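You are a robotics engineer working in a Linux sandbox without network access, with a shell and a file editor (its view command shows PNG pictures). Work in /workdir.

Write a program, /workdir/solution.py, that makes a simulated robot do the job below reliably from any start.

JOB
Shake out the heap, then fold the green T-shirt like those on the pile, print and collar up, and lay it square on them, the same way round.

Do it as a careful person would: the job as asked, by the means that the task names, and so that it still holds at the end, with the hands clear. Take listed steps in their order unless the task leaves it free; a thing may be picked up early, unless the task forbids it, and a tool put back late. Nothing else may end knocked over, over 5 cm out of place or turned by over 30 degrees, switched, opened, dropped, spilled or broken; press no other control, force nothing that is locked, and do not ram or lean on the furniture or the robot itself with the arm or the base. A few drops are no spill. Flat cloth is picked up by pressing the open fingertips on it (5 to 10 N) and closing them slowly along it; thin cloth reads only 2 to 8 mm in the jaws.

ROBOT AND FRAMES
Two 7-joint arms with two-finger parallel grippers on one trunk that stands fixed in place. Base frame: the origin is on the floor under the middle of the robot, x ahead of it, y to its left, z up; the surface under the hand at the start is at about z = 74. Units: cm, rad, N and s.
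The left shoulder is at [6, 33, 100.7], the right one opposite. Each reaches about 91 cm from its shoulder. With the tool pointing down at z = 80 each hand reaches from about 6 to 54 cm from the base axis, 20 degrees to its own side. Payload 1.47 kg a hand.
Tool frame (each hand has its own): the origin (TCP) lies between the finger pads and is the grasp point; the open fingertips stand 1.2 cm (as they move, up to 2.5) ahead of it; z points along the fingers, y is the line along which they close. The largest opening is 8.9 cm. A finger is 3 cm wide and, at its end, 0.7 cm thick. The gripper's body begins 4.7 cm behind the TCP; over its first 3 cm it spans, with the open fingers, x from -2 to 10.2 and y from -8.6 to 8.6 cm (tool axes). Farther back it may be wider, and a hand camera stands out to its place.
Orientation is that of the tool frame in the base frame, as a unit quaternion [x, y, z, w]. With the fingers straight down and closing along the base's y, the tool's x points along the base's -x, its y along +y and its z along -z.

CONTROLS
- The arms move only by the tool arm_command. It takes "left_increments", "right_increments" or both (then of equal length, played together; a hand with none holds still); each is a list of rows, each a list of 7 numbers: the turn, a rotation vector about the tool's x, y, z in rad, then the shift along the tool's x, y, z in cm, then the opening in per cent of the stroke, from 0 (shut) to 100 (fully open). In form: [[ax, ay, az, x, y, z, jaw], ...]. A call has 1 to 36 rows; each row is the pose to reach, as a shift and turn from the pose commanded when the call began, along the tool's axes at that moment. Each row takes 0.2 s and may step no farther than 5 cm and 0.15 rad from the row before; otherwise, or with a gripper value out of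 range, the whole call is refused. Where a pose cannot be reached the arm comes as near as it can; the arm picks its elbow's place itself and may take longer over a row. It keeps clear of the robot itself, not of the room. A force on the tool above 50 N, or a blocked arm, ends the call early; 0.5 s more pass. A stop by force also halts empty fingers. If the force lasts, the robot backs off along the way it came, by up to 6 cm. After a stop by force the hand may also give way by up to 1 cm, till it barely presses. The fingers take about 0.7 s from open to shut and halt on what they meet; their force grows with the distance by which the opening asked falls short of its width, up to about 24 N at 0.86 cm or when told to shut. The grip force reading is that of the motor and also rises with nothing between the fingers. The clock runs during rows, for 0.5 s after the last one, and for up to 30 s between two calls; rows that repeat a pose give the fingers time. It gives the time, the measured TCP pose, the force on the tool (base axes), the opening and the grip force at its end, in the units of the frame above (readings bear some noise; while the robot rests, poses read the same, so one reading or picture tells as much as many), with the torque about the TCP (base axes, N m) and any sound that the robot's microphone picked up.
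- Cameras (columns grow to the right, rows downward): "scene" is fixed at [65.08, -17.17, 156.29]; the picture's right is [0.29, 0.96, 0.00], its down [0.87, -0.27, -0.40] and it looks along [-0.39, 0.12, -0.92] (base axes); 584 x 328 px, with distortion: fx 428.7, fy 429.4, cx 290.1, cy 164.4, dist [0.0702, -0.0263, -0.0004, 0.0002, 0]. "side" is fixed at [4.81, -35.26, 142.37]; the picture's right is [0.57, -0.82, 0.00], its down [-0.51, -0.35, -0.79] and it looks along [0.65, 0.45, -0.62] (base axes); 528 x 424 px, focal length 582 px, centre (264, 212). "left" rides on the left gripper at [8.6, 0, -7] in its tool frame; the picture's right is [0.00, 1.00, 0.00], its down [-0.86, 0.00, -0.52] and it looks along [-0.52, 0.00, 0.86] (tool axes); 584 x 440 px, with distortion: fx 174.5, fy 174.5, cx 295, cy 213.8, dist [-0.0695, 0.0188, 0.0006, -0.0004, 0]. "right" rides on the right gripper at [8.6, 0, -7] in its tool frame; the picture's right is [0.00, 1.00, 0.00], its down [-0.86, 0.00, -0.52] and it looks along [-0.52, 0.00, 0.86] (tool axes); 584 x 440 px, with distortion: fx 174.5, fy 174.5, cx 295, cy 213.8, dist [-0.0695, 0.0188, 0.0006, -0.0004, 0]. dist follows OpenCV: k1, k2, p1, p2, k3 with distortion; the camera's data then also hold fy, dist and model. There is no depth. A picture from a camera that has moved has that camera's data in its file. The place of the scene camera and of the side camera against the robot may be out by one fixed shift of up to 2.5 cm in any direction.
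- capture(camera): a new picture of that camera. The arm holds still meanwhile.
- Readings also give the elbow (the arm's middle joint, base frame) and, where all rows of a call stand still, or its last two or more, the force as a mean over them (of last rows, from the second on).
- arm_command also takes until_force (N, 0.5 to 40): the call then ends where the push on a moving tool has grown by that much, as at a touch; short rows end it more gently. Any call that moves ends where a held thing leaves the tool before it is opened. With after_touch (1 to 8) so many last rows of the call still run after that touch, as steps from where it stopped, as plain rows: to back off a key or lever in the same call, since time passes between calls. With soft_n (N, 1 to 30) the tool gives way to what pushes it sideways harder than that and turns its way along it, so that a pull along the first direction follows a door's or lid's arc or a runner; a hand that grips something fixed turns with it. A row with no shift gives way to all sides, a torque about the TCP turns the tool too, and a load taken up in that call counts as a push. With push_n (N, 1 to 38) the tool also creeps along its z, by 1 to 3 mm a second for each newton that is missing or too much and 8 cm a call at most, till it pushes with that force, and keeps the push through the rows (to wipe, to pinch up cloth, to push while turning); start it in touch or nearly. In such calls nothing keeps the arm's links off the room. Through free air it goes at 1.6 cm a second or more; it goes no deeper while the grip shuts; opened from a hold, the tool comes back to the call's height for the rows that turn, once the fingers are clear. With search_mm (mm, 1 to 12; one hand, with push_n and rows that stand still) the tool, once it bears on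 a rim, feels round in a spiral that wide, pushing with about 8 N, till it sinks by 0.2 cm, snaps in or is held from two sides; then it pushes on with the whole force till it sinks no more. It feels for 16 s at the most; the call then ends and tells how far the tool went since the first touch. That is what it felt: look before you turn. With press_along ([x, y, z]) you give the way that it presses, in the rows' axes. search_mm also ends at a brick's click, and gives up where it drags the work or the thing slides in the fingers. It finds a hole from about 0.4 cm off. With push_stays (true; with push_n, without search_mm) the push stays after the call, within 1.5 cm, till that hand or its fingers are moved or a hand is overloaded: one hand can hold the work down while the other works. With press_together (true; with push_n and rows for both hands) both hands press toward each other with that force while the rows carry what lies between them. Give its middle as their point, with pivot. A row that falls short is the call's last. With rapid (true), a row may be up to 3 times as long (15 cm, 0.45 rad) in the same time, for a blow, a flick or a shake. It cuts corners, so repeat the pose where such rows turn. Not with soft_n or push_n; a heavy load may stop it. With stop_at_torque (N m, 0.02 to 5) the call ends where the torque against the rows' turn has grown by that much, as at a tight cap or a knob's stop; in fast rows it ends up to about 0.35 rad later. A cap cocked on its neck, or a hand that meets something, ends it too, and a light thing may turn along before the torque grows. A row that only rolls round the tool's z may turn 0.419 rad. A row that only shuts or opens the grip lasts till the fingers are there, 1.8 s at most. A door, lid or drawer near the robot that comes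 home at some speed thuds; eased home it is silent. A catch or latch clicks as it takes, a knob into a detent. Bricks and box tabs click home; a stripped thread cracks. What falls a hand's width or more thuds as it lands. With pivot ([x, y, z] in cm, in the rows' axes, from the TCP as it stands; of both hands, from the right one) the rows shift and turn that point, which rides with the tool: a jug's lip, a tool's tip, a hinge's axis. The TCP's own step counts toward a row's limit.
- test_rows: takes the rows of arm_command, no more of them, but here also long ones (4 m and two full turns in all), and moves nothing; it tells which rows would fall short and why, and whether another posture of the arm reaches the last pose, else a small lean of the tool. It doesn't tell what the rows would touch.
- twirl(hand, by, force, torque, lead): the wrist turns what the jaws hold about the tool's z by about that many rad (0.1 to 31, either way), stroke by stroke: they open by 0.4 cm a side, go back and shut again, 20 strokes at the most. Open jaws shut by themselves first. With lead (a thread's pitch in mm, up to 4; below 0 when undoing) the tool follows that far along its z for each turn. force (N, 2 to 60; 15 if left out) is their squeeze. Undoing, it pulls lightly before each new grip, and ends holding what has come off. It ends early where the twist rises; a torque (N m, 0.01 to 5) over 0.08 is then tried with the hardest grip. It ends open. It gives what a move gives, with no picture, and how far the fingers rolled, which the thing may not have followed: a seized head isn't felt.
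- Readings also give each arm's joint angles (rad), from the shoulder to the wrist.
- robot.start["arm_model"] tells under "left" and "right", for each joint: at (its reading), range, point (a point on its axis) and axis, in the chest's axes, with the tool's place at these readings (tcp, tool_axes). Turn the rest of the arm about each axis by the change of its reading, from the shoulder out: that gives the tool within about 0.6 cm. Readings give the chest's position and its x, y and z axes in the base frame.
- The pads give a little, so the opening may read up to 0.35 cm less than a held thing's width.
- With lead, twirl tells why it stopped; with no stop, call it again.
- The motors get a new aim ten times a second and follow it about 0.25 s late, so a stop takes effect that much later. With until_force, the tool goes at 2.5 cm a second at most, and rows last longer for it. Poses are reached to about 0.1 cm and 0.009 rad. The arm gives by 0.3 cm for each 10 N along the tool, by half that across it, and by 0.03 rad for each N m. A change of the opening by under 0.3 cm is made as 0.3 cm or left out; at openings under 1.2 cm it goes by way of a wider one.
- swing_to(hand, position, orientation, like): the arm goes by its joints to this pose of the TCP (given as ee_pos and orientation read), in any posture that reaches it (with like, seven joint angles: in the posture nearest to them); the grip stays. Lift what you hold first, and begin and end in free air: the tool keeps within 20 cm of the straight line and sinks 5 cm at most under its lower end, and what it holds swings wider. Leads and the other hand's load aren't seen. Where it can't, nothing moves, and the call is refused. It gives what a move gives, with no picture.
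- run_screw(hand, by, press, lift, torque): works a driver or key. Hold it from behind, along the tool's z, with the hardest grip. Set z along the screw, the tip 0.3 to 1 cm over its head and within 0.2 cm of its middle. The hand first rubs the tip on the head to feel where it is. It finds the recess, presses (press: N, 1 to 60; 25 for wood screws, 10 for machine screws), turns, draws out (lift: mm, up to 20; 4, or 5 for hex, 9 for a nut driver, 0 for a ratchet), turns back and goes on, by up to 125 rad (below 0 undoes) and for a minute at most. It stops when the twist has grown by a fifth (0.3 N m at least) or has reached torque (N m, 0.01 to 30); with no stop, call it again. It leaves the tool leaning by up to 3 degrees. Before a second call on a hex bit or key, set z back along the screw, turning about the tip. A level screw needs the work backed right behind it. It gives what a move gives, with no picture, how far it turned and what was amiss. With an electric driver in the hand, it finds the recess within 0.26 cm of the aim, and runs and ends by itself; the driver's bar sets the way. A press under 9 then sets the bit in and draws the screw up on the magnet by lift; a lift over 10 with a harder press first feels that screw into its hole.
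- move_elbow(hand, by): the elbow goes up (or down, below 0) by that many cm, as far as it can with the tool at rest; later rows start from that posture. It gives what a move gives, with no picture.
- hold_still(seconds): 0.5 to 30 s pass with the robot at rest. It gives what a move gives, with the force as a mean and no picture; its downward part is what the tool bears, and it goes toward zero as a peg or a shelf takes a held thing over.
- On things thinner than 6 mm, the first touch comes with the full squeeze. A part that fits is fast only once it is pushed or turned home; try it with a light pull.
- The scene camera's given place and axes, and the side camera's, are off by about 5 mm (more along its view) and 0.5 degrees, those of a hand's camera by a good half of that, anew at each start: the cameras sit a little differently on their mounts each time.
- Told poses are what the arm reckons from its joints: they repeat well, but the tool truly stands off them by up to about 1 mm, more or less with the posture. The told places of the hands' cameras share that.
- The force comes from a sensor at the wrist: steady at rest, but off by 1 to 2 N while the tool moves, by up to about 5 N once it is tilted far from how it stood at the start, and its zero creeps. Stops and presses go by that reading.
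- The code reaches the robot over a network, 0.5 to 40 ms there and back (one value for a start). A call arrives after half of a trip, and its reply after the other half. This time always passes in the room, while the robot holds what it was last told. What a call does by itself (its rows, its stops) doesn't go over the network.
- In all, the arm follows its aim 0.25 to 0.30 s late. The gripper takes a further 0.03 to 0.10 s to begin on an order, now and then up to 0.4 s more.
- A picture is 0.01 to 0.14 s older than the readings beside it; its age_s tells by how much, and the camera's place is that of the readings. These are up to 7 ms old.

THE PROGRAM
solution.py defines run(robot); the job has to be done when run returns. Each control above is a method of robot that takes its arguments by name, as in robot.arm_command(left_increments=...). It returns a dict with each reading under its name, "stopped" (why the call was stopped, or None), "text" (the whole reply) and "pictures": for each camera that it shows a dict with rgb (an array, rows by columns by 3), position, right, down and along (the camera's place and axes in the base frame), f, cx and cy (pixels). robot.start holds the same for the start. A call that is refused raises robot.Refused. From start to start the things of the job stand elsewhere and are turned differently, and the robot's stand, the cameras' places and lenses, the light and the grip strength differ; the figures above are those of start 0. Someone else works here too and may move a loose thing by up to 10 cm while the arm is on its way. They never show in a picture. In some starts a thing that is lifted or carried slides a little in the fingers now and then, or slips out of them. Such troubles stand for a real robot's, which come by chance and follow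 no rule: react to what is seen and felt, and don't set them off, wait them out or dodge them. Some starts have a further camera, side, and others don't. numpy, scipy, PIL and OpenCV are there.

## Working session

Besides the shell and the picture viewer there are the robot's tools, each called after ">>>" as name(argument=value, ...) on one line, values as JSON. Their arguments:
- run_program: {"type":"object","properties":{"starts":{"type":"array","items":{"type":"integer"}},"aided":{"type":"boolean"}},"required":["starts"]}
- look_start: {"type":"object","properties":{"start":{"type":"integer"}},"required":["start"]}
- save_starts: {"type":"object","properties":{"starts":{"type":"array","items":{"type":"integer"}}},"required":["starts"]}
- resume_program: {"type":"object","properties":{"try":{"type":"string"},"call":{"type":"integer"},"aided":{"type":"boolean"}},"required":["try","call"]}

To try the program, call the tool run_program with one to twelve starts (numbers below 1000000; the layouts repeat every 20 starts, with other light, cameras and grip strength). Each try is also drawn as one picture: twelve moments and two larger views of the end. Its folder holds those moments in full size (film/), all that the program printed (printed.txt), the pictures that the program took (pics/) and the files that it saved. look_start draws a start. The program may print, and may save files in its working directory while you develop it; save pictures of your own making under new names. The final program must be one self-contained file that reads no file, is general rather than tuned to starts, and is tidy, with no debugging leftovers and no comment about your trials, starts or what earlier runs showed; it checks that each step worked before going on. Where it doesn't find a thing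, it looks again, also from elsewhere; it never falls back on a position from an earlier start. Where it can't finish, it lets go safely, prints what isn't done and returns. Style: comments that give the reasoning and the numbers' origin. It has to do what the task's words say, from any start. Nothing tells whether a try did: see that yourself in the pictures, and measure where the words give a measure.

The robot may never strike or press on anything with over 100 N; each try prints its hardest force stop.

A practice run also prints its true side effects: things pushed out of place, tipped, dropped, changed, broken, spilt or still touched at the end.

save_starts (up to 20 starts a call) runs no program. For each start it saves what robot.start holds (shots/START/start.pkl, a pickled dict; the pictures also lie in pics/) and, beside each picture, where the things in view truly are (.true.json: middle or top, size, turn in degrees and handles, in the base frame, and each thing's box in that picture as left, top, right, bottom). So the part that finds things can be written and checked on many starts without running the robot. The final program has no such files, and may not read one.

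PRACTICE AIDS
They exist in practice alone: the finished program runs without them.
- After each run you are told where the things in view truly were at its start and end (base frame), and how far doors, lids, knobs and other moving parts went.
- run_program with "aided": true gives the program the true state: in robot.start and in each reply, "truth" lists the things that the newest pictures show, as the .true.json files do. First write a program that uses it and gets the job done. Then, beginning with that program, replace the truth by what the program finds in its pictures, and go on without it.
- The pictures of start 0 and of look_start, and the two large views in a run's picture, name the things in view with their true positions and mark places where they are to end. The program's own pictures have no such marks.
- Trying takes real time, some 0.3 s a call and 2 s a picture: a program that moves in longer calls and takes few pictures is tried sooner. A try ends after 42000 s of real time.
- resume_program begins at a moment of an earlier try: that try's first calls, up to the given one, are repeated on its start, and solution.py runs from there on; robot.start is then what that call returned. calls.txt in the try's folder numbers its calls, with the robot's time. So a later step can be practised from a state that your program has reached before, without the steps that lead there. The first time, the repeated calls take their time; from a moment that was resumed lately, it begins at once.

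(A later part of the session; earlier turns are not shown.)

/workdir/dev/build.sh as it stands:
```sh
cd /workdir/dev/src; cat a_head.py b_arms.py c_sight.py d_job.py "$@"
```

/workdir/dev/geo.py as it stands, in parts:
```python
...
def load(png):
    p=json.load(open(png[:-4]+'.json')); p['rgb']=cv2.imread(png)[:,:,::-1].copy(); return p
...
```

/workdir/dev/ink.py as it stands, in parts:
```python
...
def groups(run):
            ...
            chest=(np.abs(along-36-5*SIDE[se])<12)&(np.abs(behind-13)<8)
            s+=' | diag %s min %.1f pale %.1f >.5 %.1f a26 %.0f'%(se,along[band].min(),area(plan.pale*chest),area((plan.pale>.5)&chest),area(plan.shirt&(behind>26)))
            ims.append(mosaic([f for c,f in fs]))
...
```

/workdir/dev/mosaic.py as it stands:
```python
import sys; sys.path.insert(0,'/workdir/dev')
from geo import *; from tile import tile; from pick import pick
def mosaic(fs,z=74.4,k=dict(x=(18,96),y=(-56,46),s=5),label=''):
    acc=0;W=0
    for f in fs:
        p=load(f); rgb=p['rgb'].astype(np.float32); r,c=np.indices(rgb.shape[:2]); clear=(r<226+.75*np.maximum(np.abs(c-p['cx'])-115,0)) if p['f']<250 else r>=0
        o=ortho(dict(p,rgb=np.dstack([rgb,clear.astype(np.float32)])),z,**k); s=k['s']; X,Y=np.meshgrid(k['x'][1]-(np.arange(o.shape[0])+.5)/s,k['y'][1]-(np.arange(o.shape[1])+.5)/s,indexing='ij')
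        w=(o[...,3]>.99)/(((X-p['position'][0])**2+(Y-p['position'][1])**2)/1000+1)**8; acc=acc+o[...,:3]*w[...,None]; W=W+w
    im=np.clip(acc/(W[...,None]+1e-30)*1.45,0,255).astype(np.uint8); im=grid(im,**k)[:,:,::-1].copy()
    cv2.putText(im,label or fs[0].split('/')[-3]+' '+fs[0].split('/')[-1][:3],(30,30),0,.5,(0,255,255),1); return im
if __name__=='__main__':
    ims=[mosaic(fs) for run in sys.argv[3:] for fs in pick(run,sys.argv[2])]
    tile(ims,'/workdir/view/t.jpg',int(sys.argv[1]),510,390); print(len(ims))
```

>>> run_program(starts=[48,41,43,44,47,56], aided=true)

```text
start 48: the program ran to its end; ended at 313 s after 408 calls; force stops 0; side effects: none; picture: runs/013_start48/film.png
truly, at the start (base frame, cm): green t-shirt middle [53.0, -3.2, 78.4], its own corners (two of the hem, then the upper outer ends) [[43.6, -4.0, 74.4], [54.0, -1.4, 74.2], [45.0, -15.8, 75.2], [46.1, 2.7, 74.1]], the middle of its top edge [63.9, -6.4, 74.5], 12% lying open; folded green t-shirt middle [45.5, 24.8, 76.9], turned -78.0 degrees; folded green t-shirt middle [46.8, 26.1, 74.9], turned -80.0 degrees; green capped bottle middle [32.0, -56.6, 82.8], turned -90.0 degrees
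truly, at the end (base frame, cm): green t-shirt middle [42.8, 23.8, 79.0], its own corners (two of the hem, then the upper outer ends) [[54.0, 26.1, 78.1], [55.7, 20.2, 79.3], [49.1, 29.6, 79.3], [47.3, 17.7, 78.0]], the middle of its top edge [61.5, 28.9, 78.1], 29% lying open; folded green t-shirt middle [45.5, 24.8, 76.9], turned -78.0 degrees; folded green t-shirt middle [46.8, 26.1, 74.9], turned -80.0 degrees; green capped bottle middle [32.0, -56.6, 82.8], turned -90.0 degrees
Pass 1: the left hand has lost the shirt.
The shirt is folded and lies on the pile.
sim 313 real 8004

start 41: the program ran to its end; ended at 261 s after 379 calls; force stops 0; side effects: club tee on the floor; picture: runs/013_start41/film.png
truly, at the start (base frame, cm): green t-shirt middle [54.6, -7.7, 78.4], its own corners (two of the hem, then the upper outer ends) [[64.0, -6.9, 74.4], [53.6, -9.6, 74.2], [62.7, 4.8, 75.2], [61.5, -13.7, 74.1]], the middle of its top edge [43.7, -4.6, 74.5], 12% lying open; folded green t-shirt middle [44.9, 28.5, 76.9], turned -82.0 degrees; folded green t-shirt middle [46.3, 29.9, 74.9], turned -85.0 degrees; green capped bottle middle [32.0, -56.6, 82.8], turned -90.0 degrees
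truly, at the end (base frame, cm): green t-shirt middle [22.0, -13.7, 4.1], its own corners (two of the hem, then the upper outer ends) [[18.6, -44.1, 0.2], [13.1, -10.7, 7.0], [28.2, 16.2, 0.1], [23.5, -33.8, 0.1]], the middle of its top edge [23.8, -0.9, 0.8], 22% lying open
Pass 1: the left hand has lost the shirt.
Pass 2: the heap could not be found or pinched.
Pass 3: the heap could not be found or pinched.
Pass 4: the heap could not be found or pinched.
Pass 5: the heap could not be found or pinched.
Pass 6: the heap could not be found or pinched.
Pass 7: the heap could not be found or pinched.
Pass 8: the heap could not be found or pinched.
Not done: the shirt is not neatly folded on the pile, as the heap could not be found or pinched.
sim 261 real 7277

start 43: the program ran to its end; ended at 652 s after 925 calls; force stops 0; side effects: none; picture: runs/013_start43/film.png
truly, at the start (base frame, cm): green t-shirt middle [53.0, -3.2, 78.4], its own corners (two of the hem, then the upper outer ends) [[43.6, -4.0, 74.4], [54.0, -1.4, 74.2], [45.0, -15.8, 75.2], [46.1, 2.7, 74.1]], the middle of its top edge [63.9, -6.4, 74.5], 12% lying open; folded green t-shirt middle [53.6, 26.8, 76.9], turned -101.0 degrees; folded green t-shirt middle [55.1, 27.0, 74.9], turned -103.0 degrees
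truly, at the end (base frame, cm): green t-shirt middle [53.0, 28.5, 79.0], its own corners (two of the hem, then the upper outer ends) [[68.1, 28.3, 78.1], [61.2, 17.0, 79.4], [60.2, 30.9, 78.8], [58.0, 23.2, 78.0]], the middle of its top edge [70.5, 22.7, 78.1], 30% lying open; folded green t-shirt middle [53.5, 27.5, 76.9], turned -105.0 degrees; folded green t-shirt middle [55.1, 27.2, 74.9], turned -104.0 degrees; green capped bottle middle [32.0, -56.6, 82.8], turned -90.0 degrees
Pass 1: the sleeves were not found.
Pass 2: stopped in row 10 (left hand): the held thing left the tool; the commanded pose is now the measured one.
Pass 3: the sleeves were not found.
Pass 4: the sleeves were not found.
Pass 5: the left hand has lost the shirt.
The shirt is folded and lies on the pile.
sim 652 real 21424

start 44: the program ran to its end; ended at 246 s after 321 calls; force stops 0; side effects: none; picture: runs/013_start44/film.png
truly, at the start (base frame, cm): green t-shirt middle [54.6, -7.7, 78.4], its own corners (two of the hem, then the upper outer ends) [[64.0, -6.9, 74.4], [53.6, -9.6, 74.2], [62.7, 4.8, 75.2], [61.5, -13.7, 74.1]], the middle of its top edge [43.7, -4.6, 74.5], 12% lying open; folded green t-shirt middle [47.5, 26.4, 76.9], turned -101.0 degrees; folded green t-shirt middle [49.0, 26.6, 74.9], turned -103.0 degrees; green capped bottle middle [32.0, -56.6, 82.8], turned -90.0 degrees; tasting glass middle [42.5, -56.6, 78.3], turned -90.0 degrees
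truly, at the end (base frame, cm): green t-shirt middle [47.3, 27.0, 79.1], its own corners (two of the hem, then the upper outer ends) [[62.4, 26.5, 78.1], [56.8, 19.8, 79.4], [53.7, 30.6, 79.4], [52.6, 22.4, 78.4]], the middle of its top edge [65.1, 23.4, 78.1], 29% lying open; folded green t-shirt middle [47.5, 26.4, 76.9], turned -101.0 degrees; folded green t-shirt middle [49.0, 26.6, 74.9], turned -103.0 degrees; green capped bottle middle [32.0, -56.6, 82.8], turned -90.0 degrees
The shirt is folded and lies on the pile.
sim 246 real 6349

start 47: the program ran to its end; ended at 563 s after 819 calls; force stops 0; side effects: none; picture: runs/013_start47/film.png
truly, at the start (base frame, cm): green t-shirt middle [53.0, -3.2, 78.4], its own corners (two of the hem, then the upper outer ends) [[43.6, -4.0, 74.4], [54.0, -1.4, 74.2], [45.0, -15.8, 75.2], [46.1, 2.7, 74.1]], the middle of its top edge [63.9, -6.4, 74.5], 12% lying open; folded green t-shirt middle [50.3, 31.0, 76.9], turned -91.0 degrees; folded green t-shirt middle [52.0, 31.2, 74.9], turned -94.0 degrees
truly, at the end (base frame, cm): green t-shirt middle [49.4, 32.0, 79.0], its own corners (two of the hem, then the upper outer ends) [[61.9, 34.0, 78.1], [61.6, 26.6, 78.2], [56.7, 36.3, 79.2], [54.7, 27.8, 78.0]], the middle of its top edge [67.9, 31.1, 78.1], 30% lying open; folded green t-shirt middle [50.2, 31.2, 76.9], turned -93.0 degrees; folded green t-shirt middle [52.0, 31.2, 74.9], turned -94.0 degrees; green capped bottle middle [32.0, -56.6, 82.8], turned -90.0 degrees
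Pass 1: the sleeves were not found.
Pass 2: the sleeves were not found.
Pass 3: the right hand has lost the shirt.
The shirt is folded and lies on the pile.
sim 562 real 16633

start 56: the program ran to its end; ended at 650 s after 931 calls; force stops 0; side effects: none; picture: runs/013_start56/film.png
truly, at the start (base frame, cm): green t-shirt middle [54.6, -7.7, 78.4], its own corners (two of the hem, then the upper outer ends) [[64.0, -6.9, 74.4], [53.6, -9.6, 74.2], [62.7, 4.8, 75.2], [61.5, -13.7, 74.1]], the middle of its top edge [43.7, -4.6, 74.5], 12% lying open; folded green t-shirt middle [55.5, 24.8, 76.9], turned -78.0 degrees; folded green t-shirt middle [56.8, 26.1, 74.9], turned -81.0 degrees; green capped bottle middle [32.0, -56.6, 82.8], turned -90.0 degrees; tasting glass middle [42.5, -56.6, 78.3], turned -90.0 degrees
truly, at the end (base frame, cm): green t-shirt middle [63.9, -19.7, 75.1], its own corners (two of the hem, then the upper outer ends) [[47.4, 9.4, 74.2], [80.6, 13.8, 75.0], [57.0, -27.2, 77.0], [47.3, -35.3, 74.1]], the middle of its top edge [72.7, -41.2, 74.4], 53% lying open
Pass 1: injected after check_packet.
Pass 2: the sleeves were not found.
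Pass 3: the sleeves were not found.
Pass 4: the sleeves were not found.
Pass 5: the sleeves were not found.
Pass 6: the hem does not lie open.
Not done: the shirt is not neatly folded on the pile, as the hem does not lie open.
sim 650 real 22402
```

```bash
cd /workdir; for r in 43 47 56 44 48; do echo "== $r"; grep -E "^(> (attempt|lay_diagonal|take_lobe|take_back|lay_by|take_hem|take_middle|take_side|check)|< take_(lowest|trailing|lobe)|TROUBLE|INJECT)" runs/013_start$r/log.txt | sed -E 's/\[\{.*//; s/\{first.*//; s/^< take_lowest/span/; s/^> lay_diagonal/\nLD/; s/< take_trailing/TT/; s/^> //' | cut -c1-44 | tr '\n' ' ' | sed 's/attempt/\n attempt/g'; echo; done
```

```text
== 43

 attempt []  take_lobe []  < take_lobe left   LD [left True]  span 72.9   LD [left True]  span 75.8   LD [left True]  span 76.0  TROUBLE the sleeves were not found 
 attempt []   LD [left False]  span 76.9  span 77.6  TROUBLE stopped in row 10 (left hand): the h 
 attempt []   LD [right False]  span 77.6  span 77.6   LD [left True]  span 77.6   LD [left True]  span 77.6  TROUBLE the sleeves were not found 
 attempt []   LD [left False]  span 77.6  span 77.6  TT right   LD [right True]  span 73.2   LD [right True]  span 74.1  TROUBLE the sleeves were not found 
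 attempt []   LD [right False]  span 74.5  span 77.6  TT left   LD [left True]  span 72.7  TT right  lay_by_sleeves []  take_hem []  take_middle []  INJECT fold_hem_under ['left'] TROUBLE the left hand has lost the shirt 
 attempt []   LD [right False]  span 63.9  span 77.6  TT right  lay_by_sleeves []  take_hem []  take_middle []  take_side []  check_packet []  
== 47

 attempt []  take_lobe []  < take_lobe left   LD [left True]  span 73.7   LD [left True]  span 75.9   LD [left True]  span 77.6  TROUBLE the sleeves were not found 
 attempt []   LD [left False]  span 76.3  span 77.6   LD [right True]  span 76.0   LD [right True]  span 77.1  TROUBLE the sleeves were not found 
 attempt []   LD [right False]  span 77.0  span 77.6  TT left   LD [left True]  span 74.7  TT left   LD [left True]  span 69.6  TT right  lay_by_sleeves []  take_hem []  INJECT shake_and_spread ['right'] TROUBLE the right hand has lost the shirt 
 attempt []   LD [left False]  span 73.5  span 76.1  TT right   LD [right True]  span 74.9  TT right   LD [right True]  span 71.6  TT left  lay_by_sleeves []  take_hem []  take_middle []  take_side []  check_packet []  
== 56

 attempt []  take_lobe []  < take_lobe left   LD [left True]  span 71.2  TT right  lay_by_sleeves []  take_hem []  take_middle []  take_side []  check_packet []  TROUBLE injected after check_packet 
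 attempt []  take_back []   LD [left False]  span 51.7  span 75.3   LD [right True]  span 75.2   LD [right True]  span 74.7  TROUBLE the sleeves were not found 
 attempt []   LD [right False]  span 75.9  span 76.8   LD [left True]  span 77.0   LD [left True]  span 76.9  TROUBLE the sleeves were not found 
 attempt []   LD [left False]  span 76.9  span 77.3  TT left   LD [left True]  span 71.9  TT right   LD [right True]  span 51.9  span 75.0  TROUBLE the sleeves were not found 
 attempt []   LD [left False]  span 76.1  span 75.4   LD [right True]  span 75.8   LD [right True]  span 75.8  TROUBLE the sleeves were not found 
 attempt []   LD [right False]  span 76.0  span 77.6  TT right  lay_by_sleeves []  take_hem []  TROUBLE the hem does not lie open 
== 44

 attempt []  take_lobe []  < take_lobe left   LD [left True]  span 55.8  span 77.6  TT right   LD [right True]  span 67.9  TT right   LD [right True]  span 75.5  TT left  lay_by_sleeves []  take_hem []  take_middle []  take_side []  check_packet []  
== 48

 attempt []  take_lobe []  < take_lobe left   LD [left True]  span 72.3  TT right  lay_by_sleeves []  take_hem []  take_middle []  take_side []  INJECT lay_on_pile ['left'] TROUBLE the left hand has lost the shirt 
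 attempt []   LD [right False]  span 52.6  span 77.6  TT left   LD [left True]  span 74.6  TT right  lay_by_sleeves []  take_hem []  take_middle []  take_side []  check_packet []  
```

```bash
cd /workdir/dev; sed -i 's/tile(ims,.\/workdir\/view\/t.jpg.,5,306,234)/tile(ims,"\/workdir\/view\/t.jpg",5,306,234)/' ink.py; python3 ink.py 013_start{43,47} 2>&1 | tr '|' '\n' | cut -c1-100
```

```text
013_start43 
 diag left min 15.9 pale 58.5 >.5 57.7 a26 0 
 diag left min 20.1 pale 17.9 >.5 8.1 a26 13 
 diag left min 22.9 pale 28.8 >.5 23.4 a26 0 
 diag left min 32.6 pale 7.2 >.5 7.3 a26 18 
 diag left min 32.1 pale 5.5 >.5 4.9 a26 49 
 diag left min 31.8 pale 6.6 >.5 5.5 a26 7 
 diag left min 18.9 pale 13.5 >.5 15.1 a26 288 
 diag left min 20.0 pale 16.0 >.5 3.9 a26 0 
 diag left min 15.9 pale 14.8 >.5 9.2 a26 0 
 diag right min 8.7 pale 64.7 >.5 71.1 a26 333 
 diag left min 15.8 pale 56.3 >.5 60.8 a26 371 
 hem ink 0.0 >.5 0.0 
 diag left min 19.4 pale 63.2 >.5 65.2 a26 360 
 hem ink 0.0 >.5 0.0
Traceback (most recent call last):
  File "/workdir/dev/ink.py", line 31, in <module>
    s+=' 
ValueError: zero-size array to reduction operation minimum which has no identity
```

```bash
cd /workdir/dev; sed -i 's/along\[band\].min(),/along[band].min() if band.any() else -99,/' ink.py; python3 ink.py 013_start{43,47} > /dev/null && echo ok
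```

```text
ok
```

View /workdir/view/t.jpg

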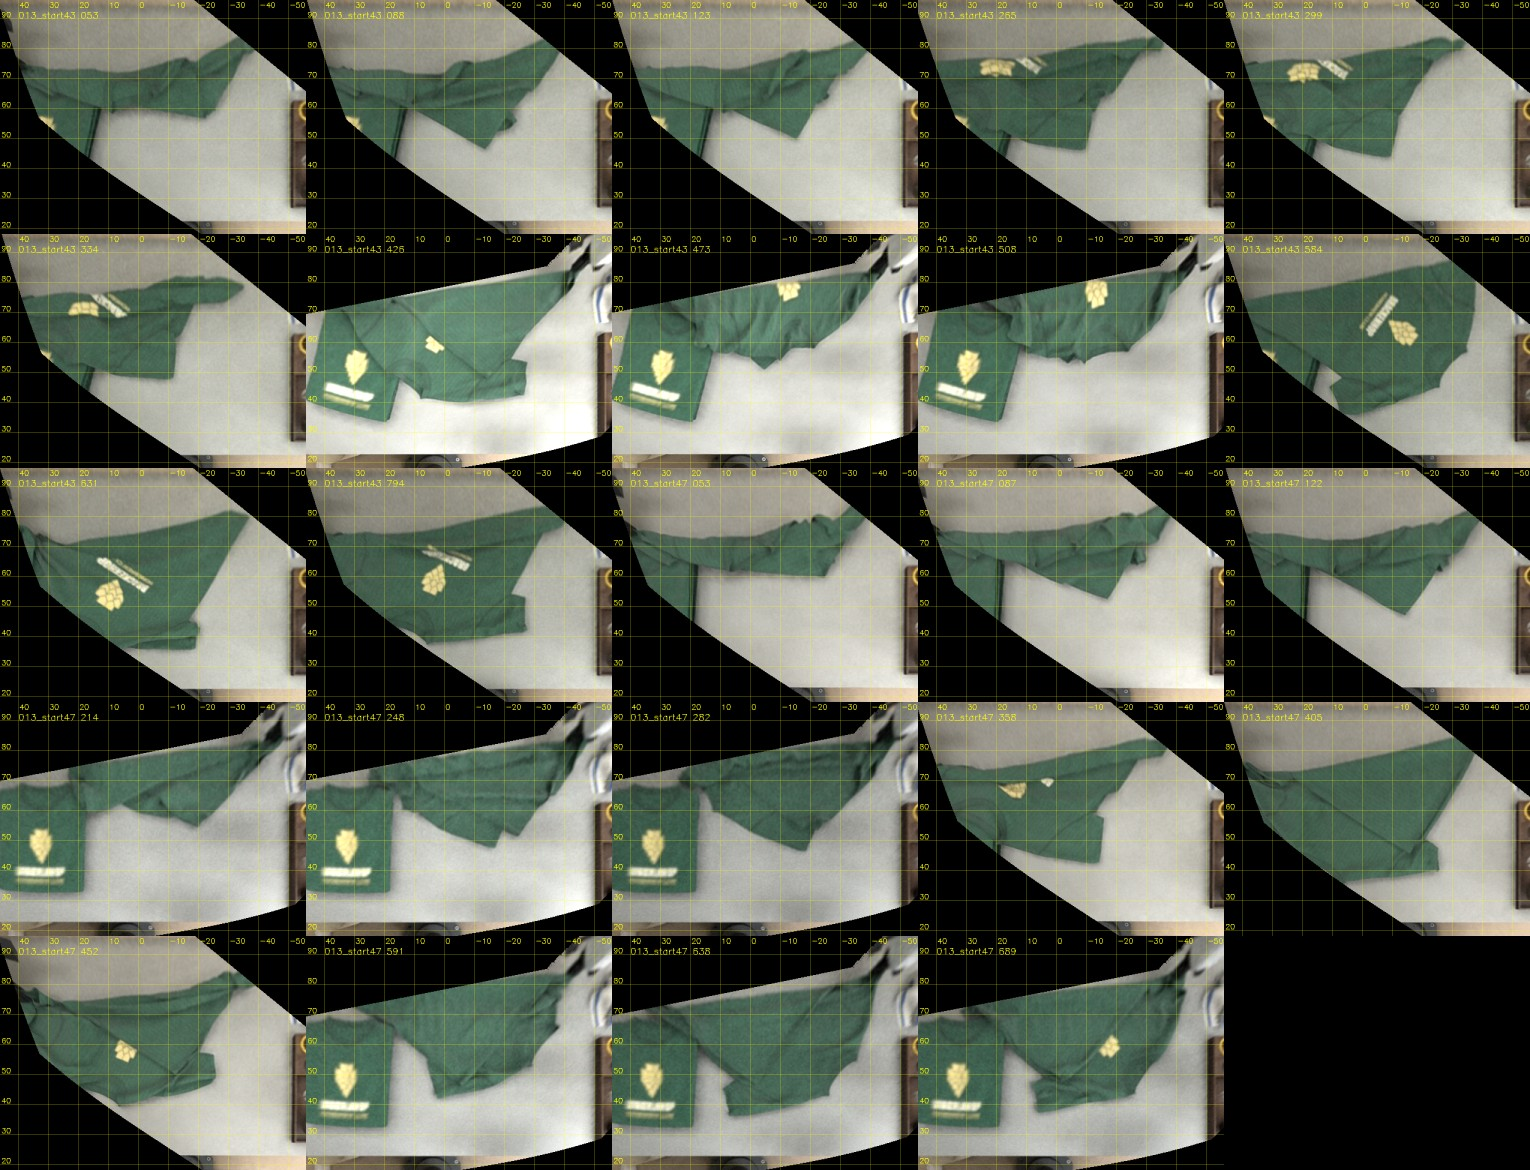

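```bash
cd /workdir; for r in 013_start43 013_start47 013_start48 013_start56 012_start28; do echo == $r; awk '/> take_lowest/{on=1} /< lay_diagonal/{exit} on' runs/$r/log.txt | python3 -c "
import sys,re
last=None
for l in sys.stdin:
    if ' go ' in l: go=re.sub(r' dt[\d.]+ real\d+| F\[[^\]]*\]| q\[[^\]]*\]','',l.strip())
    if 'T[' in l:
        v=[round(float(x)) for x in re.findall(r'-?\d+\.?\d*',l)]
        print('%-72s'%go[:72],' hR%d,%d,%d hL%d,%d,%d sL%d,%d,%d sR%d,%d,%d n%d,%d,%d'%tuple(v[:15]))
"; done
```

```text
== 013_start43
18 go 4 t18.7 l[48.5 -15.3 103.5] w0.43 r[37.9 -47.3 120.0] w8.89         hR43,-4,74 hL53,-3,74 sL46,-14,101 sR46,3,74 n58,-13,74
21 go 14 t22.9 l[49.9 5.9 165.2] w0.39 r[61.5 -18.6 90.9] w8.89           hR53,6,92 hL54,-1,114 sL53,6,164 sR57,-1,101 n47,8,134
25 go 3 t24.9 r[49.6 -8.8 98.3] w8.89                                     hR53,2,92 hL54,-4,114 sL52,6,164 sR56,-4,102 n47,7,134
29 go 3 t27.0 r[57.0 -3.4 96.2] w8.89                                     hR53,3,92 hL53,-4,114 sL52,6,164 sR56,-4,102 n47,7,134
33 go 3 t28.3 r[52.4 3.4 93.7] w8.89                                      hR53,5,92 hL52,-3,114 sL52,6,164 sR55,-3,102 n47,8,134
36 go 4 t29.7 r[52.4 3.4 93.7] w0.27                                      hR52,4,92 hL52,-3,114 sL52,6,164 sR55,-3,102 n47,8,134
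39 go 9 t32.1 l[33.9 24.5 122.1] w0.39 r[46.0 -44.4 121.9] w0.27          hR46,-46,121 hL40,-26,112 sL33,27,120 sR45,-29,94 n33,-6,108
42 go 9 t34.5 l[68.4 30.7 83.1] w0.39 r[80.6 -38.3 80.3] w0.27            hR81,-40,79 hL68,-20,79 sL68,33,81 sR67,-24,76 n60,-1,77
45 go 5 t36.2 r[80.3 -38.4 91.2] w3.98                                    hR82,-40,74 hL68,-20,79 sL68,33,81 sR67,-24,76 n60,-1,77
== 013_start47
18 go 4 t18.1 l[48.0 -15.6 103.5] w0.36 r[37.8 -47.4 120.1] w8.89         hR43,-4,74 hL54,-2,74 sL46,-14,101 sR46,3,74 n61,-12,74
21 go 14 t21.5 l[50.1 6.1 164.9] w0.36 r[61.5 -18.4 91.0] w8.89           hR58,5,91 hL54,-3,113 sL53,7,164 sR58,-6,101 n43,1,133
25 go 3 t23.4 r[55.2 -7.9 97.9] w8.89                                     hR57,8,91 hL55,-2,113 sL53,7,164 sR59,-3,101 n44,0,133
29 go 3 t24.6 r[60.7 -0.65 95.5] w8.89                                    hR57,9,91 hL54,-1,113 sL53,7,164 sR59,-3,101 n43,0,133
33 go 3 t26.0 r[56.1 9.4 93.1] w8.89                                      hR57,10,91 hL55,0,113 sL53,7,164 sR58,3,102 n44,0,133
36 go 4 t28.6 r[56.1 9.4 93.2] w0.36                                      hR56,10,92 hL55,0,113 sL53,7,164 sR58,3,102 n44,0,133
39 go 9 t31.0 l[34.1 24.7 122.0] w0.36 r[46.3 -44.9 122.0] w0.36          hR47,-46,121 hL44,-24,114 sL34,27,120 sR46,-32,93 n35,-9,110
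42 go 9 t34.4 l[68.2 30.9 82.9] w0.36 r[80.5 -38.6 79.8] w0.36            hR81,-40,79 hL73,-19,80 sL68,33,81 sR66,-27,75 n62,-3,78
45 go 5 t35.9 r[80.4 -38.8 91.5] w3.95                                    hR83,-39,75 hL73,-19,80 sL68,33,81 sR66,-27,75 n62,-3,78
== 013_start48
19 go 4 t19.6 l[47.8 -15.6 103.5] w0.43 r[37.9 -46.9 120.1] w8.89         hR43,-4,74 hL54,-2,74 sL46,-14,101 sR46,3,74 n58,-13,74
22 go 14 t23.0 l[49.8 6.1 165.0] w0.43 r[61.4 -18.4 91.0] w8.89           hR56,5,92 hL57,-4,114 sL52,6,164 sR57,-6,102 n47,5,134
26 go 3 t24.2 r[53.0 -8.2 99.0] w8.89                                     hR55,10,93 hL56,-2,114 sL53,6,164 sR56,-3,102 n46,6,134
30 go 3 t25.5 r[58.9 0.19 97.0] w8.89                                     hR54,11,93 hL56,-1,114 sL52,6,164 sR56,-2,102 n47,6,134
34 go 3 t27.5 r[54.3 9.7 94.4] w8.89                                      hR54,10,93 hL56,0,114 sL52,6,164 sR53,0,102 n46,6,134
37 go 4 t29.7 r[54.2 9.7 94.3] w0.27                                      hR54,10,93 hL55,0,114 sL52,6,164 sR52,0,102 n46,6,134
40 go 9 t32.1 l[34.0 24.2 122.0] w0.35 r[45.8 -44.1 122.0] w0.27          hR46,-45,122 hL47,-25,109 sL34,26,120 sR44,-24,77 n42,10,92
43 go 9 t34.5 l[68.4 30.1 83.1] w0.35 r[80.6 -38.0 80.2] w0.27            hR81,-39,80 hL75,-19,74 sL68,32,81 sR45,-23,74 n55,10,76
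46 go 5 t36.1 r[80.3 -38.0 91.5] w4.02                                    hR82,-40,75 hL75,-19,74 sL68,32,81 sR45,-23,74 n55,10,76
== 013_start56
18 go 4 t18.1 l[59.9 4.2 103.6] w0.61 r[37.9 -23.5 120.0] w8.87           hR64,-7,74 hL54,-8,74 sL62,3,101 sR61,-14,74 n50,2,74
21 go 14 t21.6 l[49.8 6.0 164.9] w0.44 r[61.4 -18.4 90.9] w8.87           hR50,1,93 hL58,10,116 sL51,3,166 sR54,14,99 n56,0,132
25 go 3 t23.7 r[46.0 -9.5 101.1] w8.87                                    hR48,-2,93 hL58,7,116 sL51,3,166 sR54,10,99 n55,-2,132
29 go 3 t25.8 r[52.9 -4.9 97.7] w8.87                                     hR49,-1,93 hL58,8,116 sL51,3,166 sR55,11,99 n55,-1,132
33 go 3 t27.1 r[48.4 0.33 95.6] w8.87                                     hR48,-1,93 hL58,8,116 sL51,3,166 sR55,11,99 n55,-1,132
36 go 4 t29.1 r[48.4 0.36 95.6] w0.29                                     hR48,0,93 hL58,8,116 sL51,3,166 sR55,11,99 n55,-1,132
39 go 9 t31.6 l[34.1 23.6 122.0] w0.40 r[45.8 -43.5 121.9] w0.29          hR46,-46,121 hL44,-15,91 sL35,22,120 sR43,-22,75 n39,13,88
42 go 9 t34.0 l[68.6 29.6 83.1] w0.40 r[80.7 -37.6 80.5] w0.29            hR81,-40,80 hL59,-13,74 sL69,28,80 sR43,-22,74 n42,13,78
45 go 5 t36.6 r[80.3 -37.5 91.4] w3.95                                    hR81,-39,74 hL59,-13,74 sL69,28,80 sR43,-22,74 n42,13,78
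== 012_start28
24 go 4 t25.4 l[48.1 -15.6 103.5] w0.48 r[37.9 -36.0 120.0] w8.88         hR43,-4,74 hL53,-3,74 sL47,-14,101 sR46,3,74 n58,-14,74
27 go 14 t28.8 l[50.2 6.1 164.9] w0.48 r[61.3 -18.5 91.0] w8.88           hR57,3,93 hL52,-6,116 sL53,6,164 sR56,-6,103 n48,6,135
31 go 3 t29.9 r[54.0 -8.1 100.5] w8.88                                    hR57,7,93 hL52,-4,116 sL53,6,164 sR56,-3,103 n48,7,135
35 go 3 t31.3 r[60.9 -4.1 97.4] w8.88                                     hR57,8,94 hL52,-3,116 sL53,6,164 sR57,-3,103 n48,7,135
39 go 3 t33.2 r[56.4 7.9 95.0] w8.88                                      hR57,8,94 hL52,-3,116 sL53,6,164 sR55,-1,102 n49,7,135
42 go 4 t35.1 r[56.5 7.9 94.9] w0.31                                      hR57,7,93 hL52,-3,116 sL53,6,164 sR55,-1,102 n49,7,135
45 go 9 t37.5 l[34.0 23.9 122.0] w0.43 r[45.8 -43.9 121.9] w0.31          hR46,-46,122 hL36,-16,90 sL34,26,120 sR44,-21,78 n42,-5,109
48 go 9 t40.0 l[68.2 30.1 82.9] w0.43 r[80.5 -37.8 80.1] w0.31            hR81,-40,80 hL48,-12,75 sL68,32,81 sR44,-22,74 n52,11,77
51 go 5 t41.5 r[80.3 -37.8 91.5] w4.01                                    hR80,-39,75 hL48,-12,75 sL68,32,80 sR44,-22,74 n52,11,77
```

```bash
cd /workdir; python3 - <<'EOF'
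import json,glob,re
for n in range(20):
    f=glob.glob('shots/%d/pics/*scene*.true.json'%n)[0]; t=[x for x in json.load(open(f))['things'] if x['name']=='green t-shirt'][0]
    print(n,'A' if t['centre'][0]<54 else 'B',end='; ')
print()
for d in sorted(glob.glob('runs/01[0-3]*')):
    L=open(d+'/log.txt').read(); m=re.search(r'> pinch \[(?:Plan )?\{(\w+):\[\[(\S+) (\S+)\] (\S+)\]',L); s=re.search(r'< take_lowest (\S+)',L); w=re.search(r'< pinch .*',L)
    print(d[5:],m.groups(),w.group(0)[8:],s.group(1))
EOF
```

```text
0 B; 1 B; 2 A; 3 A; 4 B; 5 A; 6 B; 7 A; 8 A; 9 B; 10 B; 11 B; 12 B; 13 B; 14 B; 15 B; 16 B; 17 A; 18 B; 19 A; 
010_start0 ('left', '59.7', '4.5', '149.8]}') {left:[60.0 4.7]}  76.4
010_start13 ('left', '59.5', '4.9', '151.1]}') {left:[59.5 4.4]}  76.4
010_start15 ('left', '59.7', '4.3', '151.4]}') {left:[59.9 5.0]}  75.5
010_start17 ('left', '47.5', '-15.6', '143.8]}') {left:[47.3 -15.6]}  73.3
010_start2 ('left', '47.1', '-15.0', '142.8]}') {left:[47.9 -15.2]}  70.6
010_start8 ('left', '47.9', '-15.9', '145.8]}') {left:[47.9 -16.2]}  74.5
011_start1 ('left', '59.6', '4.4', '151.6]}') {left:[59.9 4.6]}  76.3
011_start16 ('left', '59.7', '4.5', '149.5]}') {left:[59.7 4.5]}  75.4
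011_start19 ('left', '47.1', '-15.3', '142.9]}') {left:[48.1 -15.1]}  72.0
011_start3 ('left', '47.7', '-15.5', '144.5]}') {left:[47.7 -15.5]}  71.3
011_start4 ('left', '59.0', '4.1', '149.5]}') {left:[60.0 4.4]}  76.1
011_start7 ('left', '47.9', '-15.8', '144.0]}') {left:[47.4 -16.0]}  72.4
012_start25 ('left', '47.9', '-15.4', '142.7]}') {left:[48.2 -15.4]}  71.9
012_start26 ('left', '59.6', '4.6', '150.9]}') {left:[60.1 5.1]}  76.8
012_start28 ('left', '47.1', '-15.0', '138.8]}') {left:[47.8 -15.5]}  71.9
012_start29 ('left', '59.6', '4.5', '147.2]}') {left:[60.3 4.8]}  76.2
012_start30 ('left', '59.3', '4.6', '152.8]}') {left:[59.8 4.6]}  75.6
012_start33 ('left', '54.7', '2.7', '53.9]}') {left:[54.4 2.7]}  62.0
013_start41 ('left', '59.7', '4.7', '150.5]}') {left:[59.5 4.7]}  75.4
013_start43 ('left', '47.5', '-15.4', '144.6]}') {left:[48.3 -15.4]}  72.9
013_start44 ('left', '54.0', '1.6', '53.3]}') {left:[53.7 1.39]}  55.8
013_start47 ('left', '47.9', '-15.5', '145.1]}') {left:[47.9 -15.5]}  73.7
013_start48 ('left', '47.4', '-15.3', '141.7]}') {left:[47.7 -15.5]}  72.3
013_start56 ('left', '59.4', '4.7', '151.2]}') {left:[59.9 4.2]}  71.2
```

```bash
cd /workdir/dev; cat > hang.py <<'EOF'
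# for each hang: where the flaps were, and how far they dropped once the diagonal was level
import sys,re,glob,numpy as np
N=['hR','hL','sL','sR','n']
def rows(run):
    L=open('/workdir/runs/%s/log.txt'%run).read().split('\n'); T=None; out=[]; hang=None; src='?'
    for i,l in enumerate(L):
        if l.startswith('> take_lobe'): src='lobe'
        if l.startswith('< take_trailing'): src='trail'
        if l.startswith('> regroup'): src='regr'
        if l.startswith('> take_lowest'): holder=re.search(r'\[(\w+)',l).group(1)
        if l.startswith('< take_lowest'): hang=(holder,T,l.split()[-1])
        if 'T[' in l:
            v=[float(x) for x in re.findall(r'-?\d+\.?\d*',l)]
            if len(v)<15: continue
            T=np.array(v[:15]).reshape(5,3)
            if hang and hang[1] is not T and hang[1] is not None:
                out.append((src,*hang,T)); hang=None; src='same'
    return out
for run in sys.argv[1:]:
    for src,holder,H,span,T in rows(run):
        s=1 if holder=='left' else -1; top=int(np.argmax(H[:4,2])); low=int(np.argmin(H[:4,2]))
        if {top,low} not in ({0,2},{1,3}) or H[top,2]<155: print(run[4:],src,holder[0],'off-corner',span); continue
        fs,fh=(3,1) if 2 in (top,low) else (2,0)
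        def az(k):
            ax=H[low]+(H[top]-H[low])*(H[k,2]-H[low,2])/(H[top,2]-H[low,2]); d=H[k]-ax; return '%4.0f/%2.0f'%(np.degrees(np.arctan2(s*d[1],d[0]))%360,np.hypot(*d[:2]))
        z=(T[top,2]+T[low,2])/2
        print(run[4:],'%-5s'%src,holder[0],N[top],'sleeve',az(fs),'hem',az(fh),'neck',az(4),'| drop s%3.0f h%3.0f n%3.0f'%(z-T[fs,2],z-T[fh,2],z-T[4,2]),'BAD' if z-T[fs,2]<38 else '')
EOF
python3 hang.py $(cd ../runs; ls -d 01[0-3]*) | sed 's/start//'
```

```text
0 lobe  l sL sleeve  347/11 hem  343/10 neck  259/ 7 | drop s 44 h 30 n 32 
13 lobe  l sL sleeve    9/11 hem  359/ 9 neck  316/13 | drop s 41 h 29 n 30 
15 lobe  l sL sleeve  338/11 hem  342/11 neck  252/ 7 | drop s 45 h 31 n 31 
17 lobe  l sL sleeve  262/15 hem  263/13 neck  191/10 | drop s 45 h 36 n 32 
17 same  r hR sleeve   10/11 hem  336/13 neck  307/ 8 | drop s 46 h 30 n 31 
17 same  r sR sleeve  223/ 6 hem  236/10 neck  258/12 | drop s 44 h 34 n 33 
17 same  l hL sleeve  100/13 hem   54/13 neck    0/ 7 | drop s 44 h 31 n 31 
17 same  l sL sleeve  197/ 8 hem  181/13 neck  243/11 | drop s 45 h 32 n 34 
2 lobe  l sL sleeve  245/12 hem  234/ 9 neck  159/ 8 | drop s 44 h 32 n 32 
2 same  r hR sleeve    0/12 hem  356/15 neck   21/ 5 | drop s 42 h 29 n 31 
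2 same  r sR sleeve  241/12 hem  234/16 neck  256/10 | drop s 45 h 34 n 33 
8 lobe  l sL sleeve  245/11 hem  231/10 neck  144/ 5 | drop s 18 h 37 n 23 BAD
1 lobe  l sL sleeve   16/11 hem   15/11 neck  306/10 | drop s 43 h 29 n 31 
16 lobe  l sL sleeve    8/12 hem   11/11 neck  304/11 | drop s 43 h 29 n 31 
19 lobe  l sL sleeve  292/ 8 hem  280/10 neck  196/ 7 | drop s 43 h 11 n 16 
3 lobe  l sL sleeve  255/ 8 hem  265/10 neck  189/ 8 | drop s 46 h 34 n 33 
4 lobe  l sL sleeve   18/11 hem   17/11 neck  299/ 8 | drop s 43 h 29 n 31 
7 lobe  l sL sleeve  271/ 7 hem  294/10 neck  184/ 4 | drop s 43 h 30 n 29 
25 lobe  l sL sleeve  250/14 hem  241/11 neck  167/ 8 | drop s 45 h 32 n 31 
26 lobe  l sL sleeve  358/11 hem    0/10 neck  220/ 3 | drop s 46 h 32 n 31 
28 lobe  l sL sleeve  260/ 8 hem  249/10 neck  172/ 6 | drop s 43 h 31 n 12 
29 lobe  l sL sleeve   38/11 hem   31/ 9 neck  285/ 7 | drop s 46 h 30 n 31 
30 lobe  l sL sleeve  353/13 hem  350/12 neck  293/11 | drop s 42 h 29 n 31 
33 lobe  l sL sleeve  325/10 hem  305/ 7 neck  258/11 | drop s 40 h 20 n 26 
33 same  r hR sleeve  244/ 3 hem  126/12 neck  122/14 | drop s 40 h 27 n 30 
33 trail r sR sleeve  212/ 6 hem  227/14 neck  245/12 | drop s 44 h 33 n 34 
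41 lobe  l sL sleeve    6/11 hem  355/10 neck  296/10 | drop s 42 h 28 n 31 
43 lobe  l sL sleeve  292/ 8 hem  271/ 8 neck  157/ 6 | drop s 26 h  8 n 13 BAD
43 same  l sL sleeve  290/ 4 hem  179/ 5 neck  129/ 6 | drop s 31 h 36 n 11 BAD
43 same  l sL sleeve  278/ 5 hem  120/ 8 neck  139/ 8 | drop s 18 h 35 n 16 BAD
43 regr  l sL sleeve  247/ 5 hem   95/ 6 neck   93/ 8 | drop s  5 h 34 n 18 BAD
43 same  r hR sleeve  123/ 3 hem  284/11 neck  270/12 | drop s 22 h 17 n 24 BAD
43 regr  r hR sleeve  115/10 hem  248/ 5 neck  214/ 6 | drop s 32 h 30 n 10 BAD
43 same  l sL sleeve  347/ 8 hem  329/ 5 neck   21/ 8 | drop s 35 h 30 n 14 BAD
43 same  l sL sleeve   29/ 8 hem   55/ 8 neck   14/ 7 | drop s 37 h 30 n 15 BAD
43 same  l sL sleeve   27/ 8 hem  326/ 9 neck   30/ 8 | drop s 35 h 29 n 15 BAD
43 regr  l sL sleeve  182/ 7 hem  292/ 8 neck  127/10 | drop s 36 h 18 n 13 BAD
43 same  r hR sleeve  297/ 9 hem  310/ 8 neck  305/10 | drop s 44 h 33 n 29 
43 trail r sR sleeve  253/ 8 hem   62/ 8 neck  203/ 8 | drop s 19 h 33 n 25 BAD
43 same  r sR sleeve  125/ 9 hem  122/10 neck  315/ 4 | drop s 20 h 32 n 26 BAD
43 regr  r sR sleeve  117/ 9 hem   34/ 9 neck  337/ 6 | drop s 24 h 34 n 27 BAD
43 same  l hL sleeve   76/11 hem  359/ 9 neck  114/14 | drop s 47 h 32 n 33 
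43 trail l sL sleeve  260/ 9 hem  226/11 neck  165/ 8 | drop s 44 h 31 n 33 
43 regr r off-corner 63.9
43 same  l sL sleeve  203/ 5 hem  144/13 neck  122/ 8 | drop s 44 h 32 n 32 
44 lobe l off-corner 55.8
44 same  r sR sleeve  327/ 9 hem  321/16 neck  336/14 | drop s 45 h 25 n 33 
44 trail r sL sleeve  129/10 hem  145/10 neck   34/10 | drop s 44 h 33 n 34 
44 trail r sR sleeve  352/18 hem  295/16 neck   25/ 3 | drop s 45 h 30 n 34 
47 lobe  l sL sleeve  292/ 7 hem  268/ 9 neck  215/13 | drop s 28 h  7 n 10 BAD
47 same  l sL sleeve  346/ 4 hem  209/ 4 neck  171/ 9 | drop s 25 h 34 n 12 BAD
47 same  l sL sleeve  349/ 5 hem   74/ 7 neck  159/ 8 | drop s 27 h 35 n 12 BAD
47 regr  l sL sleeve  342/ 6 hem   98/ 8 neck  157/ 7 | drop s 31 h 33 n 10 BAD
47 same  r hR sleeve  337/ 8 hem  158/ 2 neck  263/ 1 | drop s 28 h 28 n -0 BAD
47 same  r hR sleeve  295/10 hem  241/ 8 neck  270/ 5 | drop s 31 h 27 n  9 BAD
47 same  r hR sleeve  305/ 7 hem  289/ 4 neck   67/ 3 | drop s 37 h 27 n 15 BAD
47 regr  r hR sleeve  289/ 9 hem  203/ 1 neck   21/ 7 | drop s 36 h 29 n 15 BAD
47 same  l sL sleeve  103/ 6 hem  352/10 neck  131/13 | drop s 37 h 29 n 19 BAD
47 trail l sR sleeve   89/ 9 hem  115/18 neck  114/10 | drop s 46 h 35 n 35 
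47 trail l sL sleeve  297/ 2 hem  226/ 8 neck   83/ 8 | drop s 42 h 32 n 33 
47 regr  l hL sleeve   21/11 hem  324/ 6 neck    7/11 | drop s 43 h  8 n 26 
47 same  r sR sleeve  324/10 hem   53/ 6 neck  133/ 5 | drop s 38 h 30 n 24 
47 trail r sL sleeve   65/ 9 hem  238/ 7 neck   85/12 | drop s 47 h 32 n 35 
47 trail r sR sleeve  324/10 hem  282/15 neck  165/ 1 | drop s 45 h  4 n 33 
48 lobe  l sL sleeve  261/ 9 hem  280/ 9 neck  192/ 7 | drop s 44 h 12 n 29 
48 regr r off-corner 52.6
48 same  l sR sleeve  347/ 9 hem    8/ 8 neck  322/12 | drop s 42 h 30 n 31 
48 trail l sL sleeve  334/10 hem  199/ 4 neck  102/ 9 | drop s 46 h 35 n 35 
56 lobe  l sL sleeve   59/12 hem   35/11 neck  326/ 6 | drop s 45 h 30 n 32 
56 regr l off-corner 51.7
56 same  r hR sleeve  284/12 hem  303/ 9 neck  256/12 | drop s 19 h 25 n 14 BAD
56 same  r hR sleeve   41/ 7 hem  279/ 4 neck   87/ 4 | drop s 15 h 24 n 14 BAD
56 same  r hR sleeve  354/ 6 hem  272/ 7 neck  295/ 2 | drop s 10 h 22 n 14 BAD
56 regr  r hR sleeve   93/ 5 hem   68/ 5 neck  208/10 | drop s 13 h 24 n 15 BAD
56 same  l sL sleeve  278/ 8 hem  225/ 5 neck  329/12 | drop s  4 h 12 n 11 BAD
56 same  l sL sleeve  350/ 6 hem  162/ 5 neck  340/12 | drop s 37 h 32 n 23 BAD
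56 same  l sL sleeve  349/ 3 hem  135/ 7 neck  269/ 5 | drop s 39 h 31 n 22 
56 regr  l sL sleeve  343/ 5 hem   56/14 neck  242/ 3 | drop s 40 h 30 n 23 
56 same  r hR sleeve  216/ 9 hem  258/ 8 neck  173/11 | drop s 44 h 28 n 33 
56 trail l off-corner 71.9
56 trail r off-corner 51.9
56 same  l hL sleeve  299/11 hem  260/ 9 neck  247/ 2 | drop s 26 h 23 n  4 BAD
56 regr  l hL sleeve  348/10 hem  292/10 neck  345/11 | drop s 25 h 24 n  2 BAD
56 same r off-corner 75.4
56 same r off-corner 75.8
56 same r off-corner 75.8
56 regr r off-corner 76.0
56 same  l hL sleeve  176/11 hem  143/14 neck  159/12 | drop s 45 h 29 n 33 
```

```bash
cd /workdir; grep -n -B9 "left the tool" runs/013_start43/log.txt | grep -v " cap " | cut -c1-190 | head -24; echo; for r in 43 47 56 44 48; do python3 - $r <<'EOF'
import sys,re
L=open('/workdir/runs/013_start%s/log.txt'%sys.argv[1]).read().split('\n'); out=[]; on=0
for l in L:
    if l.startswith('< take_lowest'): on=1; sp=l.split()[-1]
    elif on and ' go ' in l:
        F=re.findall(r'F\[(\S+) (\S+) (\S+)\]',l); out.append('%s:%s'%(sp,'/'.join(f[1] for f in F))); on=0
print(sys.argv[1],' '.join(out))
EOF
done; cd dev; python3 ink.py 013_start{56,44,48} > /dev/null && echo ok
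```

```text
164-  175 go 3 t121.7 dt1.4 real32 l[50.0 -22.8 88.1] F[0 0 0] w8.89
165-      T[[[49.2 -12.2 165.8] [52.6 -10.0 120.2] [48.8 -26.1 87.5] [47.2 -23.7 111.5]] [49.3 -12.8 95.6] 0.07 165.8]
166-  178 go 4 t123.2 dt1.5 real31 l[50.0 -22.8 88.1] F[0 0 0] w3.39
167-      T[[[49.2 -12.2 165.8] [52.1 -9.7 120.2] [50.3 -26.6 87.6] [48.0 -24.5 111.6]] [49.5 -12.8 95.5] 0.07 165.8]
168-  181 go 2 t125.0 dt1.8 real47 l[49.9 -23.0 88.2] F[0 0 0] w0.39
169-      T[[[49.2 -12.2 165.8] [52.1 -9.8 120.1] [49.4 -26.8 87.9] [47.7 -24.9 111.7]] [49.4 -13.0 95.5] 0.07 165.8]
170-< take_lowest 77.6 
171-  184 go 10 t127.8 dt2.8 real93 l[33.7 26.8 122.0] F[0 0 0] w0.00 r[46.4 -46.9 122.2] F[0 0 -1] w0.20
172:     !! stopped in row 10 (left hand): the held thing left the tool; the commanded pose is now the measured one
173-      T[[[46.0 -45.0 122.3] [45.7 -62.0 81.6] [47.1 -23.5 74.9] [34.4 -51.3 77.1]] [40.7 -30.7 74.1] 0.17 124.7]
174:TROUBLE stopped in row 10 (left hand): the held thing left the tool; the commanded pose is now the measured one

43 72.9:-1/1 75.8:-1/1 76.0:-1/1 76.9:-1/1 77.6:0/0 77.6:-3/3 77.6:-3/3 77.6:-2/2 77.6:-3/3 77.6:-2/2 77.6:-1/1 73.2:-1/1 74.1:-2/1 74.5:-2/1 77.6:-1/1 72.7:-1/0 63.9:-1/0 77.6:-1/0
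47 73.7:0/1 75.9:-1/1 77.6:0/1 76.3:-1/1 77.6:-3/3 76.0:-3/3 77.1:-3/3 77.0:-3/3 77.6:-2/2 74.7:0/0 69.6:0/1 73.5:-1/1 76.1:-1/2 74.9:0/1 71.6:0/1
56 71.2:-1/1 51.7:-1/1 75.3:-2/2 75.2:-3/2 74.7:-3/3 75.9:-4/3 76.8:-3/4 77.0:-3/3 76.9:-4/4 76.9:-4/4 77.3:-3/3 71.9:-1/2 51.9:-1/1 75.0:-3/4 76.1:-3/3 75.4:-1/2 75.8:-3/3 75.8:-3/3 76.0:-2/3 77.6:-2/2
44 55.8:0/0 77.6:-1/2 67.9:0/1 75.5:-1/1
48 72.3:-1/1 52.6:-1/1 77.6:-2/2 74.6:-1/1
ok
```

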